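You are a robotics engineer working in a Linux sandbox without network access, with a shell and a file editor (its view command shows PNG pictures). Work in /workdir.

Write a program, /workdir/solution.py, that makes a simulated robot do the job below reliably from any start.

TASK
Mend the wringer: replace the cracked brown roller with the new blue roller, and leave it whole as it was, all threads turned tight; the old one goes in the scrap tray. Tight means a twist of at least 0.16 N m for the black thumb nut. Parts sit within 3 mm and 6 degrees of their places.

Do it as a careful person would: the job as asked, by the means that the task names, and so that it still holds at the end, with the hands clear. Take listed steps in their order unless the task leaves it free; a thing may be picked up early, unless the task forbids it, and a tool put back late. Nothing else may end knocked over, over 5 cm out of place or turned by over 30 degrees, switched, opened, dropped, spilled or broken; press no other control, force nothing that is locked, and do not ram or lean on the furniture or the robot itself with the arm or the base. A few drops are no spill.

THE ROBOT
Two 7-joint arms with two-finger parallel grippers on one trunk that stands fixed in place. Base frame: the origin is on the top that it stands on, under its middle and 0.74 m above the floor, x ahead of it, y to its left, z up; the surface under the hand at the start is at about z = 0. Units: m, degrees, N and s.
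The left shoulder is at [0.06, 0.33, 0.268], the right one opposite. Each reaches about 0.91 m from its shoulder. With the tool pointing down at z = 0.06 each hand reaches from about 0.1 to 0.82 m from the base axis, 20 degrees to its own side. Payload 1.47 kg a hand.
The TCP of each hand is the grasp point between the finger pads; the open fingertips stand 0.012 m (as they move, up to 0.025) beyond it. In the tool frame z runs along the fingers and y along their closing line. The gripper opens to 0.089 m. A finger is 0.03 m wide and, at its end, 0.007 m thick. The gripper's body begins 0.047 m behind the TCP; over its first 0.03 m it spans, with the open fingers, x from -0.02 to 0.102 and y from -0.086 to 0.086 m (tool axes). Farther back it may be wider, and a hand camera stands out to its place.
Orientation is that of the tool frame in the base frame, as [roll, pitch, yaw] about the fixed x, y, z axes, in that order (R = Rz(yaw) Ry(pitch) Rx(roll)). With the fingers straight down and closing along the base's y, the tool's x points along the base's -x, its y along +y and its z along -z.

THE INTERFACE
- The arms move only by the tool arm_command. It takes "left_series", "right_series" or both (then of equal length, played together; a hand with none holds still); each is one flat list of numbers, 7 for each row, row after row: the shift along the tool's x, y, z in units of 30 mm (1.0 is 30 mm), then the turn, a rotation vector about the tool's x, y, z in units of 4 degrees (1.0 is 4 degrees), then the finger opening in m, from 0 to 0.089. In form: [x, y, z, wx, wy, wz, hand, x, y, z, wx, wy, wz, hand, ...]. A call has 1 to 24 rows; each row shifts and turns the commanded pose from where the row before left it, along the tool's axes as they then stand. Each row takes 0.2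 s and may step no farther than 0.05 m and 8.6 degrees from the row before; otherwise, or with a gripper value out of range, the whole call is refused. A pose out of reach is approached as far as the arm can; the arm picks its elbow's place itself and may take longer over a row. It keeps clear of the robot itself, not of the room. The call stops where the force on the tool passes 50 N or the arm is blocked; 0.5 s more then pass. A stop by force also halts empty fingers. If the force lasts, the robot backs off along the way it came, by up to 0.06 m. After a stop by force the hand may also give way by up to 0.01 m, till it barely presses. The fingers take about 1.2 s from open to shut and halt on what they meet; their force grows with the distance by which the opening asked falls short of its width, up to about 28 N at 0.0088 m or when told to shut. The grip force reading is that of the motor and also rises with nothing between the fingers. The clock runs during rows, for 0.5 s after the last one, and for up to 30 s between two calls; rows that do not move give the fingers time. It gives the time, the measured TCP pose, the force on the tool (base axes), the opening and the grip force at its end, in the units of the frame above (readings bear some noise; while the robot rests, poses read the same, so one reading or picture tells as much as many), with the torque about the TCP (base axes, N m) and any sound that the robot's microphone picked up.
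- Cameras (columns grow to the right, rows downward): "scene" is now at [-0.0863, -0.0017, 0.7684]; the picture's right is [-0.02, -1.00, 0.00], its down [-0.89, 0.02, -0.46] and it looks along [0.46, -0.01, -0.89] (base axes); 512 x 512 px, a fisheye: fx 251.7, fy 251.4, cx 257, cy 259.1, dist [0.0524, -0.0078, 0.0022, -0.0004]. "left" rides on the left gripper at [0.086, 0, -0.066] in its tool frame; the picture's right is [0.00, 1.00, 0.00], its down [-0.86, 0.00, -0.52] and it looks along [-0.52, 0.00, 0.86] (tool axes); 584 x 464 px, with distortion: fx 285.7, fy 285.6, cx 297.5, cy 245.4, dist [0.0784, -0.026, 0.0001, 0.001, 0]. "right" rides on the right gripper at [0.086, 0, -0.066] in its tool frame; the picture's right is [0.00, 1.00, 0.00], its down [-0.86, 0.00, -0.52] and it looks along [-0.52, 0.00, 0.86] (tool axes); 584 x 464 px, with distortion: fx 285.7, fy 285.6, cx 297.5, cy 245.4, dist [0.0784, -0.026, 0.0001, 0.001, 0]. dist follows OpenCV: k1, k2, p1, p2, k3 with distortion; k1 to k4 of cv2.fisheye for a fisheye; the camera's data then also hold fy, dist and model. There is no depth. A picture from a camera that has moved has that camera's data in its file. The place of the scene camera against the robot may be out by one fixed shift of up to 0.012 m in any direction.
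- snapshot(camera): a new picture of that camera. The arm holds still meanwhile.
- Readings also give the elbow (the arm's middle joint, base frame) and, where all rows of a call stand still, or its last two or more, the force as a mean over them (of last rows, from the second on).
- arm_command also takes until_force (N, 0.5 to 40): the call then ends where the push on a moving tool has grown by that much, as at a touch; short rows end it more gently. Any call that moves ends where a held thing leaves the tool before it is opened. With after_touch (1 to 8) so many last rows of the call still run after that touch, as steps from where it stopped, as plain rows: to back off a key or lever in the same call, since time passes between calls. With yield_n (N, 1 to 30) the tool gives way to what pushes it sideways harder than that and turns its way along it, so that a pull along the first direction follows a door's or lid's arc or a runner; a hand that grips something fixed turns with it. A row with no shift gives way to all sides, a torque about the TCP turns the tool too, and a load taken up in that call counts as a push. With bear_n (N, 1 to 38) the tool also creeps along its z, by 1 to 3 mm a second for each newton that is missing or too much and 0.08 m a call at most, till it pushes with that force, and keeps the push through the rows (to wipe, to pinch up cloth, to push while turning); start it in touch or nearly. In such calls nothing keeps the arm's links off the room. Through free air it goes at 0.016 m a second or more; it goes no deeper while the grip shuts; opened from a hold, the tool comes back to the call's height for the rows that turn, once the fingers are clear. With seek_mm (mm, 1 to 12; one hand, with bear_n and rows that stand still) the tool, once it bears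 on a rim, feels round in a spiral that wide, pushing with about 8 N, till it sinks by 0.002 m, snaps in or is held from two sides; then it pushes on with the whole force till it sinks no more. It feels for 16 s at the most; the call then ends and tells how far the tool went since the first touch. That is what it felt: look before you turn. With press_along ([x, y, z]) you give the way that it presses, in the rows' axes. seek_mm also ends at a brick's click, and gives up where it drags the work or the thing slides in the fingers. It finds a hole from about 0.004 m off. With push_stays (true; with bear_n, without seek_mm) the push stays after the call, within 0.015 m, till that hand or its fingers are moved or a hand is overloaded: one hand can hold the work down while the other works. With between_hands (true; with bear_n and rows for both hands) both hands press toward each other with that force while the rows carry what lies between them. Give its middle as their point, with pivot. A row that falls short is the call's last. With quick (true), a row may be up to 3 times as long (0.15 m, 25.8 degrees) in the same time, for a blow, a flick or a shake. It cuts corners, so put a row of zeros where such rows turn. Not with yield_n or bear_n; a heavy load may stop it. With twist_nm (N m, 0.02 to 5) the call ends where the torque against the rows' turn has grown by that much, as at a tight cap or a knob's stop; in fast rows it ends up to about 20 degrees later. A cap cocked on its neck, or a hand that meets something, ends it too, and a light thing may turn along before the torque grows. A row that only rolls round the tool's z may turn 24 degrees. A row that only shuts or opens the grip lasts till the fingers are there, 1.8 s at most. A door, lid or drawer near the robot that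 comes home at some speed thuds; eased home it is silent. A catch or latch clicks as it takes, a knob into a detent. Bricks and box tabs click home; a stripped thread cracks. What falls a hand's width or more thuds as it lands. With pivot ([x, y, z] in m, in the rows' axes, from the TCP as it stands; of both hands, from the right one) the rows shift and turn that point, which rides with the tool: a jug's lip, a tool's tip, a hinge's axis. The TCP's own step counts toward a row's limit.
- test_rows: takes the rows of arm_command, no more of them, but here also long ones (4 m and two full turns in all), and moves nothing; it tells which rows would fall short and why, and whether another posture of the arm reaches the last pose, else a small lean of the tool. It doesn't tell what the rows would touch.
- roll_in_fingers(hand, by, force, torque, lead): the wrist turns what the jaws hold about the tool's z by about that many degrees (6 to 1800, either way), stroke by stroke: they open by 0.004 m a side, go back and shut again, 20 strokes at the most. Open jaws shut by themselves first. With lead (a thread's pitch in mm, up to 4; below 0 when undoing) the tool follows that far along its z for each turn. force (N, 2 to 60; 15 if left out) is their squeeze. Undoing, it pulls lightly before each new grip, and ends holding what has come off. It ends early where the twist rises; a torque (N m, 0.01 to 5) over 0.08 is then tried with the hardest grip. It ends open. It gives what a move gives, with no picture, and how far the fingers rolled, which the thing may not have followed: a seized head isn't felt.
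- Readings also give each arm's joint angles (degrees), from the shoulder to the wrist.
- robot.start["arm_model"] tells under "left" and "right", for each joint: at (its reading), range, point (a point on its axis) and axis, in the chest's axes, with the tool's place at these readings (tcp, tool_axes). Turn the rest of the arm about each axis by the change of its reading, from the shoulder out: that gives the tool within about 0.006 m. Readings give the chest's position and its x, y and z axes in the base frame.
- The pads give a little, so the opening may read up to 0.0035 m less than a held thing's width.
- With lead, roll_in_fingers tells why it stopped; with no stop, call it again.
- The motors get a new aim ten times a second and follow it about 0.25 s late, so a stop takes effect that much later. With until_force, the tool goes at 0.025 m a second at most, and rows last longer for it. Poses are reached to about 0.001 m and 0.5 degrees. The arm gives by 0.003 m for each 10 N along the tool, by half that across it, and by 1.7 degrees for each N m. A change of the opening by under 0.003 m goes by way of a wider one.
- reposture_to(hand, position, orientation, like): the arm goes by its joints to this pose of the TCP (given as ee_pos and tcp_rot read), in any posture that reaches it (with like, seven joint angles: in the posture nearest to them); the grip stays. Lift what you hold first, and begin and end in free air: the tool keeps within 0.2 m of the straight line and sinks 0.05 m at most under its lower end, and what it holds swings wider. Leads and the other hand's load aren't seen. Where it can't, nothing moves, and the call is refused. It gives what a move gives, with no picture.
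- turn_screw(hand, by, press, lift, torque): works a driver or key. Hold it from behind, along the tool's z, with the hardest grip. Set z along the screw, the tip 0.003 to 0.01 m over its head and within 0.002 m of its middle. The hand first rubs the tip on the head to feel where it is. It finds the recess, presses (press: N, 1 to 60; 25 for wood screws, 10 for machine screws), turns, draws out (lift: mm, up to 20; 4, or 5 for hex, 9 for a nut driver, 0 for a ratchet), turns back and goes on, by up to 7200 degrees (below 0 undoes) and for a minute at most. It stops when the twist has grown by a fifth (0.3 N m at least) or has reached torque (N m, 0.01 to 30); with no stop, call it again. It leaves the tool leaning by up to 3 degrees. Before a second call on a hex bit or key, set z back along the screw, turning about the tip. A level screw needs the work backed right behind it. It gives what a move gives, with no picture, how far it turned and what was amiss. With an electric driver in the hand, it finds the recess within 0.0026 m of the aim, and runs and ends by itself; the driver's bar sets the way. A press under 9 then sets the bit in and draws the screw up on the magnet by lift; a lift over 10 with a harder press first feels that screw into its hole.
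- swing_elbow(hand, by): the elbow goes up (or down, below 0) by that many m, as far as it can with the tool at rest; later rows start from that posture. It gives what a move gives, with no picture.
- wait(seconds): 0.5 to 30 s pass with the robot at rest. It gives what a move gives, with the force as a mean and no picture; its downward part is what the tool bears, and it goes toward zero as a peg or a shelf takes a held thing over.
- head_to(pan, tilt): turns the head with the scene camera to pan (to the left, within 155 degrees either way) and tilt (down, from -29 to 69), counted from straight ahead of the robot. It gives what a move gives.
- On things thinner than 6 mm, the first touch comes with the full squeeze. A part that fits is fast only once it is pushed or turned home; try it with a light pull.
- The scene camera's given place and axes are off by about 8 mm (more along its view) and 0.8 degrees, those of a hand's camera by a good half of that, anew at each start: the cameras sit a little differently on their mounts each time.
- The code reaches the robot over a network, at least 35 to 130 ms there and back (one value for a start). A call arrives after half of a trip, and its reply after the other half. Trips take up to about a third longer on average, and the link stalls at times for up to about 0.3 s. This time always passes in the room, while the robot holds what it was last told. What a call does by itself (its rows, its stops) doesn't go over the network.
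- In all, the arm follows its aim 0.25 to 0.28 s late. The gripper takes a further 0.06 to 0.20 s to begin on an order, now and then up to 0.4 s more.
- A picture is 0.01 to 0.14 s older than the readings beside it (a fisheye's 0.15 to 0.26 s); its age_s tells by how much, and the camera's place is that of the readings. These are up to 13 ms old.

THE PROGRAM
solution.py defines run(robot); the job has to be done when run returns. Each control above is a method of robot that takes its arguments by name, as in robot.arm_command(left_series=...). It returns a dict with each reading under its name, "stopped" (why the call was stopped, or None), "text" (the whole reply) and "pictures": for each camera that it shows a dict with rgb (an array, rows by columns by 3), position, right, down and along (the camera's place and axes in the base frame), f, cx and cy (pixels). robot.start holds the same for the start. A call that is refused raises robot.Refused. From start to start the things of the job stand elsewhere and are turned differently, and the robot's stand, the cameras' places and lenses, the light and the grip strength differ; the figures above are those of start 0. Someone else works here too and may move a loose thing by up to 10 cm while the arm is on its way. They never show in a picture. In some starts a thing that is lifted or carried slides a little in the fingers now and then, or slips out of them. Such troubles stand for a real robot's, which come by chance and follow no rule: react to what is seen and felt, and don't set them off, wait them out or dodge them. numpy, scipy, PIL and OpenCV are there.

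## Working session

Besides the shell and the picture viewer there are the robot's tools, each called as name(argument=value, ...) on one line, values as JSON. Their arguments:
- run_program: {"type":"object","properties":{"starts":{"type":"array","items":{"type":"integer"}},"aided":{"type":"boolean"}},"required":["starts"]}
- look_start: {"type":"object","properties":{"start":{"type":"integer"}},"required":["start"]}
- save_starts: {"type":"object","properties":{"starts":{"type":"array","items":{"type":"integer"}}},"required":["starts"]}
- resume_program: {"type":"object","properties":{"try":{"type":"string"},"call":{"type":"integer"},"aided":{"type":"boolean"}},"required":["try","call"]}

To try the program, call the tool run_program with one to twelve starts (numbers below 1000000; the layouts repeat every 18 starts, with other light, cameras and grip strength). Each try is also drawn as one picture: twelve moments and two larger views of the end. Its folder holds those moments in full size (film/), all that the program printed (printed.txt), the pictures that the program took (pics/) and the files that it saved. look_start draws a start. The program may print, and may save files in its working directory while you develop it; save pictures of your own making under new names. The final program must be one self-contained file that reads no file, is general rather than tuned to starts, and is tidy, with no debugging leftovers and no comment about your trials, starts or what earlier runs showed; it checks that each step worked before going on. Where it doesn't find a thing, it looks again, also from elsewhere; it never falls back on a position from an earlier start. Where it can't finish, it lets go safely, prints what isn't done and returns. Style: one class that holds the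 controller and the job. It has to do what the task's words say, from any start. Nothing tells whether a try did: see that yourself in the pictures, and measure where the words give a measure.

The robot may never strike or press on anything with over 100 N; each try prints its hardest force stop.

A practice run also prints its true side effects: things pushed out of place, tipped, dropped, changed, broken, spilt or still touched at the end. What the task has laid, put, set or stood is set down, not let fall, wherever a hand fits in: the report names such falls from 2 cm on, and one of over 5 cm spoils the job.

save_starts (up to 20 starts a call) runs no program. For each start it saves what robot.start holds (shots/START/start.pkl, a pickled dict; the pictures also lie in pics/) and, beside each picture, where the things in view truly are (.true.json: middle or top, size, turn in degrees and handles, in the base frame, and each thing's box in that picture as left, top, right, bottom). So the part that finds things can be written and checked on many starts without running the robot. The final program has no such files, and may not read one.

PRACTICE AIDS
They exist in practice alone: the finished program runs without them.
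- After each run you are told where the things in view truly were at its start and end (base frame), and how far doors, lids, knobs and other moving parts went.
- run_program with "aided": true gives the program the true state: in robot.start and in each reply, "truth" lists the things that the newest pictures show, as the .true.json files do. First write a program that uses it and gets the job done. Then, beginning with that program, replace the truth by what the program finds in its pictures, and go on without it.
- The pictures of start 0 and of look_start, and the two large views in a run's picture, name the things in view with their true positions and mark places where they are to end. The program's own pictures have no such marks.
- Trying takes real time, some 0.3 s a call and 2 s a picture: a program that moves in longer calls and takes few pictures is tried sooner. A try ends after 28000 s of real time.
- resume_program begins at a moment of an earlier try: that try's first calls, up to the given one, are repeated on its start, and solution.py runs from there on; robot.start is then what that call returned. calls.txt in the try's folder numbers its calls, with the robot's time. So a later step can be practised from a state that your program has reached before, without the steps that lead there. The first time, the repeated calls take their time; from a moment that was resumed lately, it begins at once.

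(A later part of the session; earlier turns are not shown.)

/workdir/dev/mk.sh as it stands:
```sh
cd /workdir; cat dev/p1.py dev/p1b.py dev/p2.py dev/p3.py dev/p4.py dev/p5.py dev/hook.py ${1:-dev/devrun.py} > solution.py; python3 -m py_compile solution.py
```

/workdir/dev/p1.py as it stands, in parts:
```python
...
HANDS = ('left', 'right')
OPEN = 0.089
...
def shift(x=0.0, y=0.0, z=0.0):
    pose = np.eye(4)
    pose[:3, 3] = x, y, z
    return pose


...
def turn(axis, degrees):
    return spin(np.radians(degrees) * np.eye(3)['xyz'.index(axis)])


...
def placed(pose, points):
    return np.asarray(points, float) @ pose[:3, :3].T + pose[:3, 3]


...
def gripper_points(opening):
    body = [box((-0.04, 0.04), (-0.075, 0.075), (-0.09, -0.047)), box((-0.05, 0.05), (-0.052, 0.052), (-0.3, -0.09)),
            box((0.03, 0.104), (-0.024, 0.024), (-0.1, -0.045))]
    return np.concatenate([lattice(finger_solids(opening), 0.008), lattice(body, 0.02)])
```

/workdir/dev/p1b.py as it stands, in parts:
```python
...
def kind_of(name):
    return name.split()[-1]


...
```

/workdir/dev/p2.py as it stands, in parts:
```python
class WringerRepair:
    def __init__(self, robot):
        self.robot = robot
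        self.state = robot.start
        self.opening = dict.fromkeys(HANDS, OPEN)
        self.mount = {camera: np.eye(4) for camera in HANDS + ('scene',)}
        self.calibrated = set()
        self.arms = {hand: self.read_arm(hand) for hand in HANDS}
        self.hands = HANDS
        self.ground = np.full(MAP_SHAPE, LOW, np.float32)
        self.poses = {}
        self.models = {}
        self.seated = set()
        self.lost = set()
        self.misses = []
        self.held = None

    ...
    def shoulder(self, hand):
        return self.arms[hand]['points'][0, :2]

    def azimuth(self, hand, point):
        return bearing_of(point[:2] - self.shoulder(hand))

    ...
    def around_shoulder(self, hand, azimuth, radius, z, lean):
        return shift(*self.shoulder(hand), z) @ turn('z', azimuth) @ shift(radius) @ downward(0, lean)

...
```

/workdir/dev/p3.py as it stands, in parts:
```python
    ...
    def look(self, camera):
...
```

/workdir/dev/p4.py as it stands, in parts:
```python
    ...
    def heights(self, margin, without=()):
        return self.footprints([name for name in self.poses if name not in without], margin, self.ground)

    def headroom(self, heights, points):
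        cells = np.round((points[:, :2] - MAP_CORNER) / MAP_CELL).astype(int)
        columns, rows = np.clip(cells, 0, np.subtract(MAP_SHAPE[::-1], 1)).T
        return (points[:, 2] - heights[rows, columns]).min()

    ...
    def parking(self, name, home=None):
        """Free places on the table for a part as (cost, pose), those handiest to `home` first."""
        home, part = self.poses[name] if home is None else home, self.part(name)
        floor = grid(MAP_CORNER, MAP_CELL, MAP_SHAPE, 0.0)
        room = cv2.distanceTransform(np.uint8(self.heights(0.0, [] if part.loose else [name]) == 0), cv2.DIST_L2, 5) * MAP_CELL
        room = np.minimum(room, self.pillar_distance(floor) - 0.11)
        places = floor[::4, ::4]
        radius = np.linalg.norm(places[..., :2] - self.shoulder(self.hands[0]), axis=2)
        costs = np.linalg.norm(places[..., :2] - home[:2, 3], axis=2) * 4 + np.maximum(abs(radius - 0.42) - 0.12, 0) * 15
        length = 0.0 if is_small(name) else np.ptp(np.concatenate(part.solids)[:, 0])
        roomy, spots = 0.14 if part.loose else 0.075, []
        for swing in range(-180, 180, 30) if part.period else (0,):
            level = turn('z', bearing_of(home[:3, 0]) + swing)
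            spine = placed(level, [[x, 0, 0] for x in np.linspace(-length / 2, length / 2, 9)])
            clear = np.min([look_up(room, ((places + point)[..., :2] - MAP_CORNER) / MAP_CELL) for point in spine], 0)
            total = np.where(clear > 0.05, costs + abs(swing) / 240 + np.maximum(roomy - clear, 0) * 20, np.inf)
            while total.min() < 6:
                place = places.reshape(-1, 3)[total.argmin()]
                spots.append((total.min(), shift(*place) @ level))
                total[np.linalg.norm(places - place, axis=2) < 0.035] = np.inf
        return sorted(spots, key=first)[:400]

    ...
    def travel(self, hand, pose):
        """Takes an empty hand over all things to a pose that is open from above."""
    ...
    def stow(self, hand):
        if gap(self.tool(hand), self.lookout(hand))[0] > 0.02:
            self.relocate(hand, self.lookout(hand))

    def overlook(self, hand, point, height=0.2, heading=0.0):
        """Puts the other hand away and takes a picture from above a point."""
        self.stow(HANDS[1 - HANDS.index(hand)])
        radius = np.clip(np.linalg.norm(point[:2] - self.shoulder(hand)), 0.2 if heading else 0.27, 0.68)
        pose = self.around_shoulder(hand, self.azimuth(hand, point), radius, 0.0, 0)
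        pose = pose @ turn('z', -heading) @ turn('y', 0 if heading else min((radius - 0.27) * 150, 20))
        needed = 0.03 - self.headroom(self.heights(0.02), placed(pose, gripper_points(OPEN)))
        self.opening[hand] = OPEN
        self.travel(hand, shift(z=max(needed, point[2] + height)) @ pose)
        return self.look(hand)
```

```bash
cd /workdir && python3 - <<'E'
def sub(f,a,b):
    s=open(f).read(); assert s.count(a)==1,(f,a,s.count(a)); open(f,'w').write(s.replace(a,b))
sub('dev/p2.py',"        self.lost = set()\n","")
sub('dev/p4.py',"""        costs = np.linalg.norm(places[..., :2] - home[:2, 3], axis=2) * 4 + np.maximum(abs(radius - 0.42) - 0.12, 0) * 15
""","""        costs = np.linalg.norm(places[..., :2] - home[:2, 3], axis=2) * 4 + np.maximum(abs(radius - 0.42) - 0.12, 0) * 15
        costs += np.maximum(0.32 - np.linalg.norm(places[..., :2] - self.shoulder(self.hands[1]), axis=2), 0) * 15
""")
sub('dev/p4.py',"""    def overlook(self, hand, point, height=0.2, heading=0.0):
        \"\"\"Puts the other hand away and takes a picture from above a point.\"\"\"
        self.stow(HANDS[1 - HANDS.index(hand)])
        radius = np.clip(np.linalg.norm(point[:2] - self.shoulder(hand)), 0.2 if heading else 0.27, 0.68)
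        pose = self.around_shoulder(hand, self.azimuth(hand, point), radius, 0.0, 0)
        pose = pose @ turn('z', -heading) @ turn('y', 0 if heading else min((radius - 0.27) * 150, 20))
        needed = 0.03 - self.headroom(self.heights(0.02), placed(pose, gripper_points(OPEN)))
        self.opening[hand] = OPEN
        self.travel(hand, shift(z=max(needed, point[2] + height)) @ pose)
        return self.look(hand)
""","""    def hover(self, hand, point, height, heading=0.0, lean=0.0):
        \"\"\"Puts the other hand away and brings this one, open, over a point.\"\"\"
        self.stow(HANDS[1 - HANDS.index(hand)])
        radius = np.clip(np.linalg.norm(point[:2] - self.shoulder(hand)), 0.2 if heading else 0.27, 0.68)
        pose = self.around_shoulder(hand, self.azimuth(hand, point), radius, 0.0, 0)
        pose = pose @ turn('z', -heading) @ turn('y', min(max(radius - 0.27, 0) * 150, lean))
        needed = 0.03 - self.headroom(self.heights(0.02), placed(pose, gripper_points(OPEN)))
        self.opening[hand] = OPEN
        self.travel(hand, shift(z=max(needed, point[2] + height)) @ pose)

    def overlook(self, pose, height, heading=0.0, lean=20.0):
        \"\"\"A picture from above a place.\"\"\"
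        hand = self.nearest_hand(pose)
        self.hover(hand, pose[:3, 3], height, heading, lean)
        return self.look(hand)

    def round_about(self, name, pose):
        \"\"\"Pictures from three sides of the place of a thing.\"\"\"
        height = {'roller': 0.12, 'bar': 0.2, 'tray': 0.2}.get(kind_of(name), 0.08)
        return [self.overlook(pose, height, heading, 0.0) for heading in (-120, 120, 0)]

    def nearest_hand(self, pose):
        near = np.linalg.norm(pose[:2, 3] - self.shoulder(self.hands[0])) < 0.66
        return self.hands[0] if near else min(HANDS, key=lambda hand: np.linalg.norm(pose[:2, 3] - self.shoulder(hand)))
""")
E
grep -n "screw_on\|roll_to" runs/011_start20/log.txt | cut -c1-250 | head -40; sed -n '/roll_in/p' runs/011_start20/calls.txt | head
```

```text
71: 111.6 l roll_to<unscrew<mend [0.2943, 0.1707, 0.2159] [179.8, -0.4, 116.1] F [2.1, 5.0, 2.8] T [0.12, -0.04, 0.02] w 0.0309 27.8 [-32, -64, 50, 148, 43, 87, 108]  
73: 116.2 l roll_to<unscrew<mend [0.2936, 0.1698, 0.2158] [180.0, 0.0, 175.1] F [-0.3, 0.0, -0.2] T [0.0, -0.01, -0.01] w 0.0421 0.1 [37, -38, -2, 152, -1, 66, -149]  
76: 121.9 l roll_to<unscrew<mend [0.2947, 0.1705, 0.2165] [179.9, 0.0, 116.4] F [3.5, 2.8, -3.0] T [0.04, -0.09, 0.0] w 0.0306 27.6 [-32, -64, 49, 148, 43, 87, 108]  
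78: 126.7 l roll_to<unscrew<mend [0.2942, 0.169, 0.2169] [-180.0, -0.1, 174.7] F [1.1, 0.1, -0.2] T [0.02, -0.01, 0.02] w 0.0424 0.2 [36, -37, -2, 151, -1, 66, -150]  
82: 132.8 l roll_to<unscrew<mend [0.2946, 0.1706, 0.2177] [179.8, -0.1, 116.3] F [3.8, 4.5, 1.3] T [-0.22, 0.13, -0.05] w 0.0287 27.6 [-32, -64, 49, 148, 43, 87, 108]  
84: 137.6 l roll_to<unscrew<mend [0.2944, 0.1695, 0.2171] [-179.9, -0.1, 175.2] F [0.0, -0.3, -0.1] T [0.0, 0.02, 0.0] w 0.0419 0.1 [37, -37, -2, 151, -1, 66, -149]  
87: 142.7 l roll_to<unscrew<mend [0.2948, 0.1706, 0.2194] [-179.9, -0.2, 115.9] F [1.7, 2.7, 0.3] T [0.02, -0.07, -0.06] w 0.0307 28.3 [-32, -64, 49, 147, 43, 87, 108]  
89: 147.4 l roll_to<unscrew<mend [0.2943, 0.1702, 0.2184] [-179.9, -0.2, 175.5] F [-0.5, 0.6, 0.4] T [0.01, 0.0, 0.03] w 0.0415 0.0 [37, -38, -3, 151, -2, 66, -149]  
91: 151.8 l roll_to<unscrew<mend [0.2947, 0.1709, 0.2204] [180.0, -0.3, 116.3] F [2.8, 6.1, 2.6] T [0.04, 0.03, 0.0] w 0.0305 27.9 [-32, -64, 49, 147, 43, 87, 108]  
93: 156.6 l roll_to<unscrew<mend [0.2943, 0.1698, 0.2201] [-179.9, 0.0, 175.1] F [-0.1, -0.1, 0.5] T [0.0, 0.02, 0.07] w 0.0415 0.1 [37, -38, -3, 151, -2, 67, -149]  
96: 161.9 l roll_to<unscrew<mend [0.2949, 0.1704, 0.2212] [-180.0, -0.2, 116.0] F [-0.6, 5.3, -0.2] T [0.02, -0.05, -0.02] w 0.0284 28.2 [-32, -64, 49, 147, 42, 87, 108]  
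100: 168.6 l roll_to<unscrew<mend [0.2938, 0.1697, 0.2208] [-179.9, -0.1, 175.5] F [0.2, -1.0, -1.2] T [-0.01, 0.0, -0.02] w 0.042 0.0 [38, -38, -3, 151, -2, 67, -148]  
102: 173.2 l roll_to<unscrew<mend [0.2944, 0.171, 0.2218] [179.9, -0.2, 116.0] F [2.5, 3.2, 0.4] T [0.07, -0.07, 0.03] w 0.0308 28.0 [-32, -64, 49, 147, 42, 87, 108]  
106: 179.5 l roll_to<unscrew<mend [0.294, 0.1697, 0.221] [-179.9, -0.1, 175.0] F [0.6, 0.4, 0.0] T [0.03, 0.01, 0.02] w 0.0418 0.0 [37, -38, -3, 151, -2, 67, -149]  
109: 184.9 l roll_to<unscrew<mend [0.2939, 0.1706, 0.2228] [179.7, -0.2, 116.1] F [2.0, 4.2, 1.4] T [0.07, -0.07, 0.0] w 0.0308 27.2 [-32, -64, 49, 147, 42, 87, 109]  
124: 215.1 l roll_to<unscrew<mend [0.294, 0.4699, 0.2157] [179.7, -0.1, -179.6] F [0.7, 3.4, 0.6] T [0.0, -0.03, -0.01] w 0.0284 28.3 [-97, -68, 49, 149, 44, 89, 106]  
126: 219.4 l roll_to<unscrew<mend [0.2936, 0.4695, 0.2159] [-179.8, 0.1, -119.1] F [-0.6, -0.2, 0.1] T [-0.01, -0.01, 0.02] w 0.0421 0.0 [-27, -41, -3, 154, -2, 67, -148]  
128: 223.9 l roll_to<unscrew<mend [0.294, 0.4699, 0.2171] [179.7, 0.5, -179.5] F [2.9, 3.3, 0.1] T [0.24, -0.03, -0.02] w 0.0309 27.6 [-97, -68, 48, 150, 44, 89, 106]  
130: 228.7 l roll_to<unscrew<mend [0.2934, 0.4689, 0.2167] [-179.8, -0.1, -119.1] F [0.5, 0.6, -0.8] T [-0.03, 0.0, -0.01] w 0.0416 0.0 [-27, -40, -3, 153, -2, 67, -148]  
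134: 234.7 l roll_to<unscrew<mend [0.2944, 0.4699, 0.2178] [179.7, 0.2, -178.9] F [0.6, 4.8, -1.9] T [0.1, 0.0, -0.03] w 0.0304 27.6 [-97, -68, 48, 149, 44, 89, 106]  
136: 239.4 l roll_to<unscrew<mend [0.2945, 0.4689, 0.2191] [-179.8, 0.0, -119.9] F [-0.5, 0.4, -0.7] T [-0.02, -0.01, -0.01] w 0.0415 0.0 [-27, -40, -3, 153, -2, 68, -149]  
139: 244.8 l roll_to<unscrew<mend [0.2942, 0.4698, 0.2181] [179.8, 0.2, -179.5] F [3.7, 1.5, -0.5] T [0.1, 0.11, -0.06] w 0.0287 28.1 [-97, -68, 48, 149, 44, 89, 106]  
141: 249.1 l roll_to<unscrew<mend [0.2939, 0.4703, 0.2175] [-179.8, 0.1, -119.3] F [0.2, 0.9, -0.5] T [0.02, 0.02, -0.01] w 0.0415 0.0 [-27, -40, -3, 153, -2, 67, -148]  
144: 255.2 l roll_to<unscrew<mend [0.2942, 0.4698, 0.2198] [179.8, 0.3, -179.3] F [-0.1, -1.0, -0.9] T [0.03, -0.03, 0.03] w 0.0308 27.9 [-97, -68, 48, 149, 44, 89, 106]  
146: 260.4 l roll_to<unscrew<mend [0.2944, 0.4692, 0.2206] [-179.8, 0.0, -119.5] F [0.1, 0.5, 0.1] T [-0.01, -0.05, 0.01] w 0.0415 0.0 [-27, -40, -3, 153, -2, 68, -148]  
149: 265.7 l roll_to<unscrew<mend [0.2948, 0.47, 0.2204] [179.9, 0.1, -179.0] F [1.2, -0.5, -1.9] T [0.04, 0.02, -0.04] w 0.0304 27.9 [-97, -67, 48, 149, 43, 90, 106]  
153: 271.8 l roll_to<unscrew<mend [0.2937, 0.47, 0.2202] [-179.9, -0.1, -119.5] F [-0.1, -1.6, 0.1] T [0.02, 0.01, 0.0] w 0.0426 0.0 [-27, -40, -4, 153, -2, 68, -148]  
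158: 278.8 l roll_to<unscrew<mend [0.2947, 0.4699, 0.2218] [180.0, 0.4, -179.1] F [3.2, -3.0, -0.3] T [0.35, 0.03, -0.06] w 0.0287 27.7 [-97, -67, 48, 149, 43, 90, 106]  
162: 285.6 l roll_to<unscrew<mend [0.2944, 0.4694, 0.2216] [-179.9, -0.1, -119.3] F [0.1, -1.3, -0.2] T [-0.05, 0.04, -0.04] w 0.0421 0.1 [-27, -40, -4, 152, -2, 68, -148]  
164: 290.3 l roll_to<unscrew<mend [0.2941, 0.4696, 0.2238] [179.9, 0.2, -179.0] F [-0.6, 0.1, 1.1] T [0.05, 0.05, 0.01] w 0.0308 27.4 [-98, -68, 48, 148, 43, 90, 106]  
452:  snap 49 left look<close_in<transfer<screw_on
458: 668.6 l close_in<transfer<screw_on [0.4298, 0.5097, 0.0287] [179.7, 0.2, 31.1] F [0.6, -0.2, 0.0] T [0.02, 0.0, -0.03] w 0.0463 0.0 [-26, 12, 0, 141, 1, 27, 5]  
477: 685.4 l roll_to<screw_on<mend [0.2954, 0.4708, 0.2199] [180.0, 0.1, -119.2] F [6.8, 1.1, -1.8] T [0.11, -0.22, 0.03] w 0.0304 27.7 [7, -47, -31, 151, -24, 73, -128]  
478: 687.0 l grip<screw_on<mend [0.2954, 0.4708, 0.2199] [180.0, 0.1, -119.4] F [-0.1, 0.3, 0.3] T [0.02, -0.01, -0.03] w 0.0425 0.1 [7, -47, -31, 151, -24, 73, -128]  
479: 690.2 l roll_to<screw_on<mend [0.2933, 0.4695, 0.2205] [-179.9, 0.0, -178.6] F [-0.1, -0.6, 0.1] T [0.0, -0.01, 0.02] w 0.0425 0.0 [-64, -46, 28, 152, 21, 72, 131]  
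480: 691.0 l settle<screw_on<mend [0.2943, 0.4695, 0.2225] [-179.9, 0.0, -179.3] F [0.2, -0.2, -0.2] T [-0.02, -0.02, -0.02] w 0.0425 0.1 [-64, -46, 28, 151, 20, 72, 130]  
481: 692.3 l grip<squeeze<screw_on [0.2943, 0.47, 0.2226] [-179.9, 0.0, -179.4] F [-0.6, 2.6, -0.5] T [0.02, -0.02, -0.03] w 0.031 27.4 [-64, -46, 28, 151, 20, 72, 130]  
482: 695.5 l roll_to<screw_on<mend [0.2946, 0.4697, 0.2214] [-179.9, 0.0, -119.3] F [3.3, -1.1, 2.1] T [-0.01, -0.11, -0.05] w 0.031 28.3 [7, -48, -31, 151, -24, 73, -127]  
483: 696.9 l grip<screw_on<mend [0.2946, 0.4697, 0.2213] [-179.9, 0.0, -119.4] F [0.3, 1.5, -0.4] T [-0.01, 0.01, -0.03] w 0.0416 0.1 [7, -48, -31, 151, -24, 73, -127]  
484: 700.1 l roll_to<screw_on<mend [0.2943, 0.4701, 0.2219] [-179.9, -0.1, -178.7] F [-1.1, 0.5, 0.1] T [-0.01, -0.03, 0.04] w 0.0416 0.0 [-64, -46, 27, 151, 20, 72, 131]  
419 767.7 s roll_in_fingers
491 897.5 s roll_in_fingers
```

```bash
cd /workdir && for d in 20 22 29; do echo == $d; grep -E "^#" runs/011_start$d/log.txt | grep -E "fit in (bar|.* nut)|sag (bar|.* nut)|tight|nut at" | cut -c1-200; done; grep -n "set down\|in fingers" runs/011_start2[02]/log.txt | cut -c1-200 | head -60
```

```text
== 20
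# sag bar ([295.9, 319.4, 209.7], -90.2) ([295.9, 319.4, 212.7], -90.2) 0.34 ([295.1, 319.4, 210.3], -90.2) 0.59
# fit in bar [0. 0.] 3 34.8 [-1.5  0.3]
# fit in bar [0. 0.] 8 34.0 [-1.2  0.2]
# fit in bar [0.0008 0.    ] 3 2.8 [0.4 0.2]
# sag near nut ([293.9, 469.8, 210.2], 180.0) ([293.9, 469.8, 210.2], 180.0) 0.97 ([293.0, 469.9, 209.6], 180.0) 0.94
# fit in near nut [0. 0.] 3 5.2 [0.2 0.6]
# fit in near nut [0. 0.] 8 -1.0 [ 0.2 -0.1]
# tight 8 the twist at the wrist rose to the torque asked for 11.0
# nut at ([294.4, 469.6, 186.1], -90.0) 0.9028317
# sag far nut ([294.5, 170.7, 209.3], 104.7) ([294.5, 170.7, 209.6], 104.7) 0.92 ([293.4, 170.7, 208.8], 104.7) 0.96
# fit in far nut [0. 0.] 3 5.3 [ 0.3 -0.3]
# fit in far nut [0. 0.] 8 -1.1 [0.3 0.1]
# tight 8 the twist at the wrist rose to the torque asked for 11.0
# nut at ([294.3, 169.7, 186.3], -90.0) 0.8851081
== 22
# sag bar ([245.7, 19.9, 209.3], -90.0) ([245.7, 19.9, 210.2], -90.0) 0.58 ([245.7, 19.9, 210.2], -90.0) 0.59
# fit in bar [0. 0.] 3 -0.1 [0.3 0.1]
# sag near nut ([245.9, 169.4, 209.8], 105.4) ([245.9, 169.4, 210.8], 105.4) 0.92 ([245.0, 170.4, 209.6], 105.4) 0.96
# fit in near nut [0. 0.] 3 5.0 [ 0.3 -0.5]
# fit in near nut [0. 0.] 8 -1.3 [-0.  -0.9]
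# tight 8 the twist at the wrist rose to the torque asked for 1.0
# nut at ([245.5, 170.6, 186.1], -90.0) 0.8371352
# sag far nut ([244.8, -128.9, 209.3], 60.0) ([244.8, -128.9, 209.7], 60.0) 0.58 ([245.3, -126.5, 207.5], 60.0) 0.96
# fit in far nut [0. 0.] 3 5.4 [ 0.2 -0.5]
# fit in far nut [0. 0.] 8 -1.2 [-0.2 -0.5]
# tight 8 the twist at the wrist rose to the torque asked for 11.0
# nut at ([245.2, -129.3, 186.8], -90.0) 0.8824668
== 29
# sag bar ([294.4, 221.3, 210.7], -90.1) ([294.4, 221.3, 207.8], -90.1) 0.66 ([294.0, 221.3, 208.8], -90.1) 0.81
# fit in bar [0. 0.] 3 9.1 [ 0.8 -0.5]
# fit in bar [0. 0.] 8 3.5 [ 1.  -0.4]
# sag near nut ([295.0, 370.3, 209.2], 150.0) ([295.0, 370.2, 212.5], 150.0) 0.86 ([293.4, 370.1, 211.3], 150.0) 0.99
# fit in near nut [0. 0.] 3 2.9 [-0.2 -0.6]
# tight 9 the twist at the wrist rose to the torque asked for 11.0
# nut at ([295.1, 370.5, 185.4], -90.0) 0.9183958
# sag far nut ([295.7, 71.7, 208.9], -150.2) ([295.7, 71.7, 209.7], -150.2) 0.96 ([294.8, 73.0, 208.2], -150.2) 0.95
# fit in far nut [0. 0.] 3 4.8 [ 0.3 -0.9]
# fit in far nut [0. 0.] 8 -0.9 [ 0.5 -1.4]
# tight 8 the twist at the wrist rose to the torque asked for 0.0
# nut at ([294.9, 70.6, 185.7], -90.0) 0.90751266
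runs/011_start20/log.txt:115:# set down far nut -0.2 True
runs/011_start20/log.txt:170:# set down near nut -0.2 True
runs/011_start20/log.txt:187:# in fingers bar ([294.3, 319.7, 166.0], -90.1) ([293.8, 319.7, 166.0], -90.1) 0.77 along -0.01
runs/011_start20/log.txt:191:# set down bar 0.7 True
runs/011_start20/log.txt:210:# in fingers far bearing ([294.3, 214.6, 108.0], -90.1) ([295.5, 213.7, 108.0], -90.1) 0.9 along 1.16
runs/011_start20/log.txt:215:# set down far bearing 0.9 True
runs/011_start20/log.txt:233:# in fingers near bearing ([294.3, 424.7, 108.0], -89.8) ([295.6, 424.3, 108.0], -89.8) 0.89 along 1.28
runs/011_start20/log.txt:238:# set down near bearing 0.6 True
runs/011_start20/log.txt:259:# in fingers old roller ([294.6, 319.7, 82.0], -90.0) ([294.0, 321.4, 82.0], -90.0) 0.77 along -1.64
runs/011_start20/log.txt:265:# set down old roller 0.4 True
runs/011_start20/log.txt:296:# in fingers new roller ([76.6, 508.7, 0.0], 121.9) ([75.5, 508.7, 0.0], 121.9) 0.79 along -0.57
runs/011_start20/log.txt:348:# in fingers near bearing ([410.9, 429.5, -0.0], -121.2) ([411.0, 428.6, -0.0], -121.2) 0.8 along 0.55
runs/011_start20/log.txt:388:# in fingers far bearing ([408.8, 249.9, 0.0], -58.8) ([409.2, 249.7, 0.0], -58.8) 1.0 along 0.24
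runs/011_start20/log.txt:421:# in fingers bar ([509.3, 448.9, -0.0], -120.7) ([509.1, 448.9, -0.0], -120.7) 0.92 along 0.02
runs/011_start20/log.txt:466:# in fingers near nut ([429.4, 509.1, 0.0], -179.1) ([428.8, 509.2, 0.0], -179.1) 0.67 along 0.37
runs/011_start20/log.txt:547:# in fingers far nut ([428.5, 168.6, 0.0], 115.7) ([428.4, 168.3, 0.0], 115.7) 0.63 along -0.02
runs/011_start22/log.txt:110:# set down far nut 0.7 True
runs/011_start22/log.txt:164:# set down near nut -0.6 True
runs/011_start22/log.txt:184:# in fingers bar ([244.6, 20.6, 166.0], -90.1) ([245.0, 20.6, 166.0], -90.1) 0.52 along 0.0
runs/011_start22/log.txt:190:# set down bar 0.6 True
runs/011_start22/log.txt:210:# in fingers far bearing ([245.3, -84.8, 108.0], -89.8) ([244.1, -85.1, 108.0], -89.8) 0.91 along 1.16
runs/011_start22/log.txt:215:# set down far bearing 0.6 True
runs/011_start22/log.txt:232:# in fingers near bearing ([245.3, 125.5, 108.0], -89.8) ([246.5, 126.7, 108.0], -89.8) 0.82 along 1.2
runs/011_start22/log.txt:238:# set down near bearing 2.1 True
runs/011_start22/log.txt:270:# in fingers old roller ([244.5, 20.6, 82.0], -90.1) ([244.7, 19.7, 82.0], -90.1) 0.64 along -0.88
runs/011_start22/log.txt:276:# set down old roller 0.3 True
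runs/011_start22/log.txt:312:# in fingers new roller ([257.7, 209.8, 0.1], 0.8) ([257.9, 210.7, 0.1], 0.8) 0.87 along 0.2
runs/011_start22/log.txt:346:# in fingers near bearing ([408.9, 30.0, -0.0], 1.3) ([409.2, 30.3, -0.0], 1.3) 0.65 along 0.24
runs/011_start22/log.txt:584:# set down far bearing -0.2 True
runs/011_start22/log.txt:626:# in fingers far bearing ([430.2, -6.8, 0.0], -118.0) ([430.0, -6.0, 0.0], -118.0) 0.78 along 0.57
runs/011_start22/log.txt:662:# in fingers bar ([471.2, 270.4, 0.0], -90.0) ([471.7, 270.4, 0.0], -90.0) 0.66 along -0.01
runs/011_start22/log.txt:697:# in fingers near nut ([391.3, 130.0, 0.0], 109.5) ([391.4, 130.2, 0.0], 109.5) 0.88 along 0.11
runs/011_start22/log.txt:778:# in fingers far nut ([370.9, -109.2, -0.0], 81.9) ([370.6, -109.0, -0.0], 81.9) 0.9 along 0.36
runs/011_start22/log.txt:816:# in fingers far nut ([418.1, -245.2, -0.0], 64.4) ([418.3, -245.5, -0.0], 64.4) 0.5 along -0.28
```

```bash
cd /workdir && for d in 20 22 29; do grep -B3 "^# tight" runs/011_start$d/log.txt | cut -c1-260; done; cat runs/011_start20/printed.txt | head -30
```

```text
 752.6 l grip<squeeze<screw_on [0.2941, 0.4699, 0.2166] [-179.7, -0.1, -179.3] F [0.6, 0.3, 0.4] T [0.01, 0.01, 0.01] w 0.0309 27.9 [-64, -45, 28, 152, 21, 71, 130]  
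 755.2 l roll_to<screw_on<mend [0.2943, 0.4701, 0.2161] [179.9, 0.3, -19.7] F [-4.3, 2.7, 2.1] T [-0.06, 0.1, -0.04] w 0.0284 27.6 [-16, -41, -13, 153, -9, 68, -42] eft hand): the torque grew by the amount asked; th 
 767.7 l screw_on<mend [0.2944, 0.4703, 0.2159] [179.9, 0.2, -41.1] F [0.3, 0.2, -0.4] T [0.0, -0.02, 0.01] w 0.0441 0.0 [-11, -42, -17, 153, -12, 68, -60] st rose to the torque asked for 
# tight 8 the twist at the wrist rose to the torque asked for 11.0
--
 882.4 l grip<squeeze<screw_on [0.2947, 0.17, 0.2157] [179.8, 0.0, 115.9] F [2.3, 0.7, 0.6] T [0.02, 0.03, 0.0] w 0.0309 27.5 [-6, -46, 34, 150, 25, 71, 127]  
 884.9 l roll_to<screw_on<mend [0.2951, 0.1698, 0.2148] [179.9, -0.1, -78.9] F [0.0, 0.4, 0.2] T [-0.05, 0.01, -0.03] w 0.0284 27.6 [38, -37, -3, 152, -2, 66, -43] eft hand): the torque grew by the amount asked; th 
 897.5 l screw_on<mend [0.295, 0.1698, 0.2146] [179.9, -0.1, -101.4] F [0.9, 0.7, 0.4] T [0.01, -0.01, 0.01] w 0.0442 0.0 [43, -38, -8, 152, -5, 66, -63] st rose to the torque asked for 
# tight 8 the twist at the wrist rose to the torque asked for 11.0
 987.9 l grip<squeeze<screw_on [0.2447, 0.1705, 0.2161] [179.9, 0.1, 109.4] F [-1.1, -0.6, 0.8] T [-0.02, 0.06, 0.0] w 0.0304 28.3 [-10, -63, 39, 155, 34, 84, 115]  
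 990.6 l roll_to<screw_on<mend [0.2449, 0.1693, 0.2153] [179.8, -0.2, -97.2] F [0.2, 1.0, 1.2] T [0.07, 0.08, -0.05] w 0.0296 27.5 [42, -47, -1, 157, 0, 70, -56] eft hand): the torque grew by the amount asked; th 
1002.5 l screw_on<mend [0.2449, 0.1689, 0.2152] [179.8, -0.2, -98.3] F [-0.6, -0.8, 0.5] T [0.01, -0.04, 0.01] w 0.0443 0.0 [42, -47, -1, 157, 0, 70, -57] st rose to the torque asked for 
# tight 8 the twist at the wrist rose to the torque asked for 1.0
--
1174.8 l grip<squeeze<screw_on [0.2452, -0.1284, 0.2162] [-179.9, -0.2, 81.8] F [1.1, -0.3, 0.5] T [-0.03, 0.07, 0.03] w 0.0311 27.5 [55, 6, 14, 112, -2, 62, 151]  
1177.6 l roll_to<screw_on<mend [0.2453, -0.1297, 0.2155] [-179.6, 0.1, -139.3] F [1.7, 1.7, 1.3] T [0.12, -0.09, 0.0] w 0.0285 27.7 [43, 6, 26, 113, -3, 62, -69] eft hand): the torque grew by the amount asked; th 
1190.2 l screw_on<mend [0.2456, -0.1298, 0.2153] [-179.7, 0.1, -160.3] F [-0.4, 0.5, -0.5] T [0.0, 0.01, -0.01] w 0.044 0.1 [41, 6, 28, 113, -3, 62, -90] st rose to the torque asked for 
# tight 8 the twist at the wrist rose to the torque asked for 11.0
1479.5 l grip<squeeze<screw_on [0.2949, 0.37, 0.2154] [180.0, -0.1, 160.0] F [0.0, 0.1, -0.2] T [0.03, 0.02, 0.0] w 0.0305 28.2 [-45, -56, 28, 157, 24, 77, 126]  
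1480.7 l roll_to<screw_on<mend [0.295, 0.37, 0.2153] [-179.8, 0.2, 112.3] F [-0.2, -0.9, 0.5] T [-0.07, 0.0, -0.07] w 0.0297 28.0 [-32, -52, 18, 157, 15, 74, 87] ft hand): the torque grew by the amount asked; the 
1493.3 l screw_on<mend [0.2951, 0.3696, 0.2151] [-179.7, 0.1, 89.3] F [0.4, -0.6, -0.2] T [0.01, 0.0, 0.02] w 0.0449 0.1 [-26, -50, 14, 158, 11, 72, 69] st rose to the torque asked for 
# tight 9 the twist at the wrist rose to the torque asked for 11.0
--
1625.2 l grip<squeeze<screw_on [0.295, 0.0704, 0.2163] [-179.6, -0.3, 102.4] F [-2.3, -1.6, 0.1] T [-0.03, 0.06, 0.02] w 0.0305 27.9 [30, -23, 16, 141, 8, 62, 144]  
1628.0 l roll_to<screw_on<mend [0.2946, 0.0694, 0.2154] [180.0, -0.1, -109.0] F [0.1, -0.4, 1.6] T [0.03, 0.0, -0.03] w 0.0287 27.9 [63, -23, -14, 141, -6, 62, -56] eft hand): the torque grew by the amount asked; th 
1640.0 l screw_on<mend [0.2946, 0.0693, 0.2152] [179.9, -0.2, -108.4] F [-0.3, -0.4, 0.7] T [0.01, -0.01, 0.0] w 0.0442 0.0 [63, -23, -14, 141, -6, 62, -55] st rose to the torque asked for 
# tight 8 the twist at the wrist rose to the torque asked for 0.0
done 919.1
```

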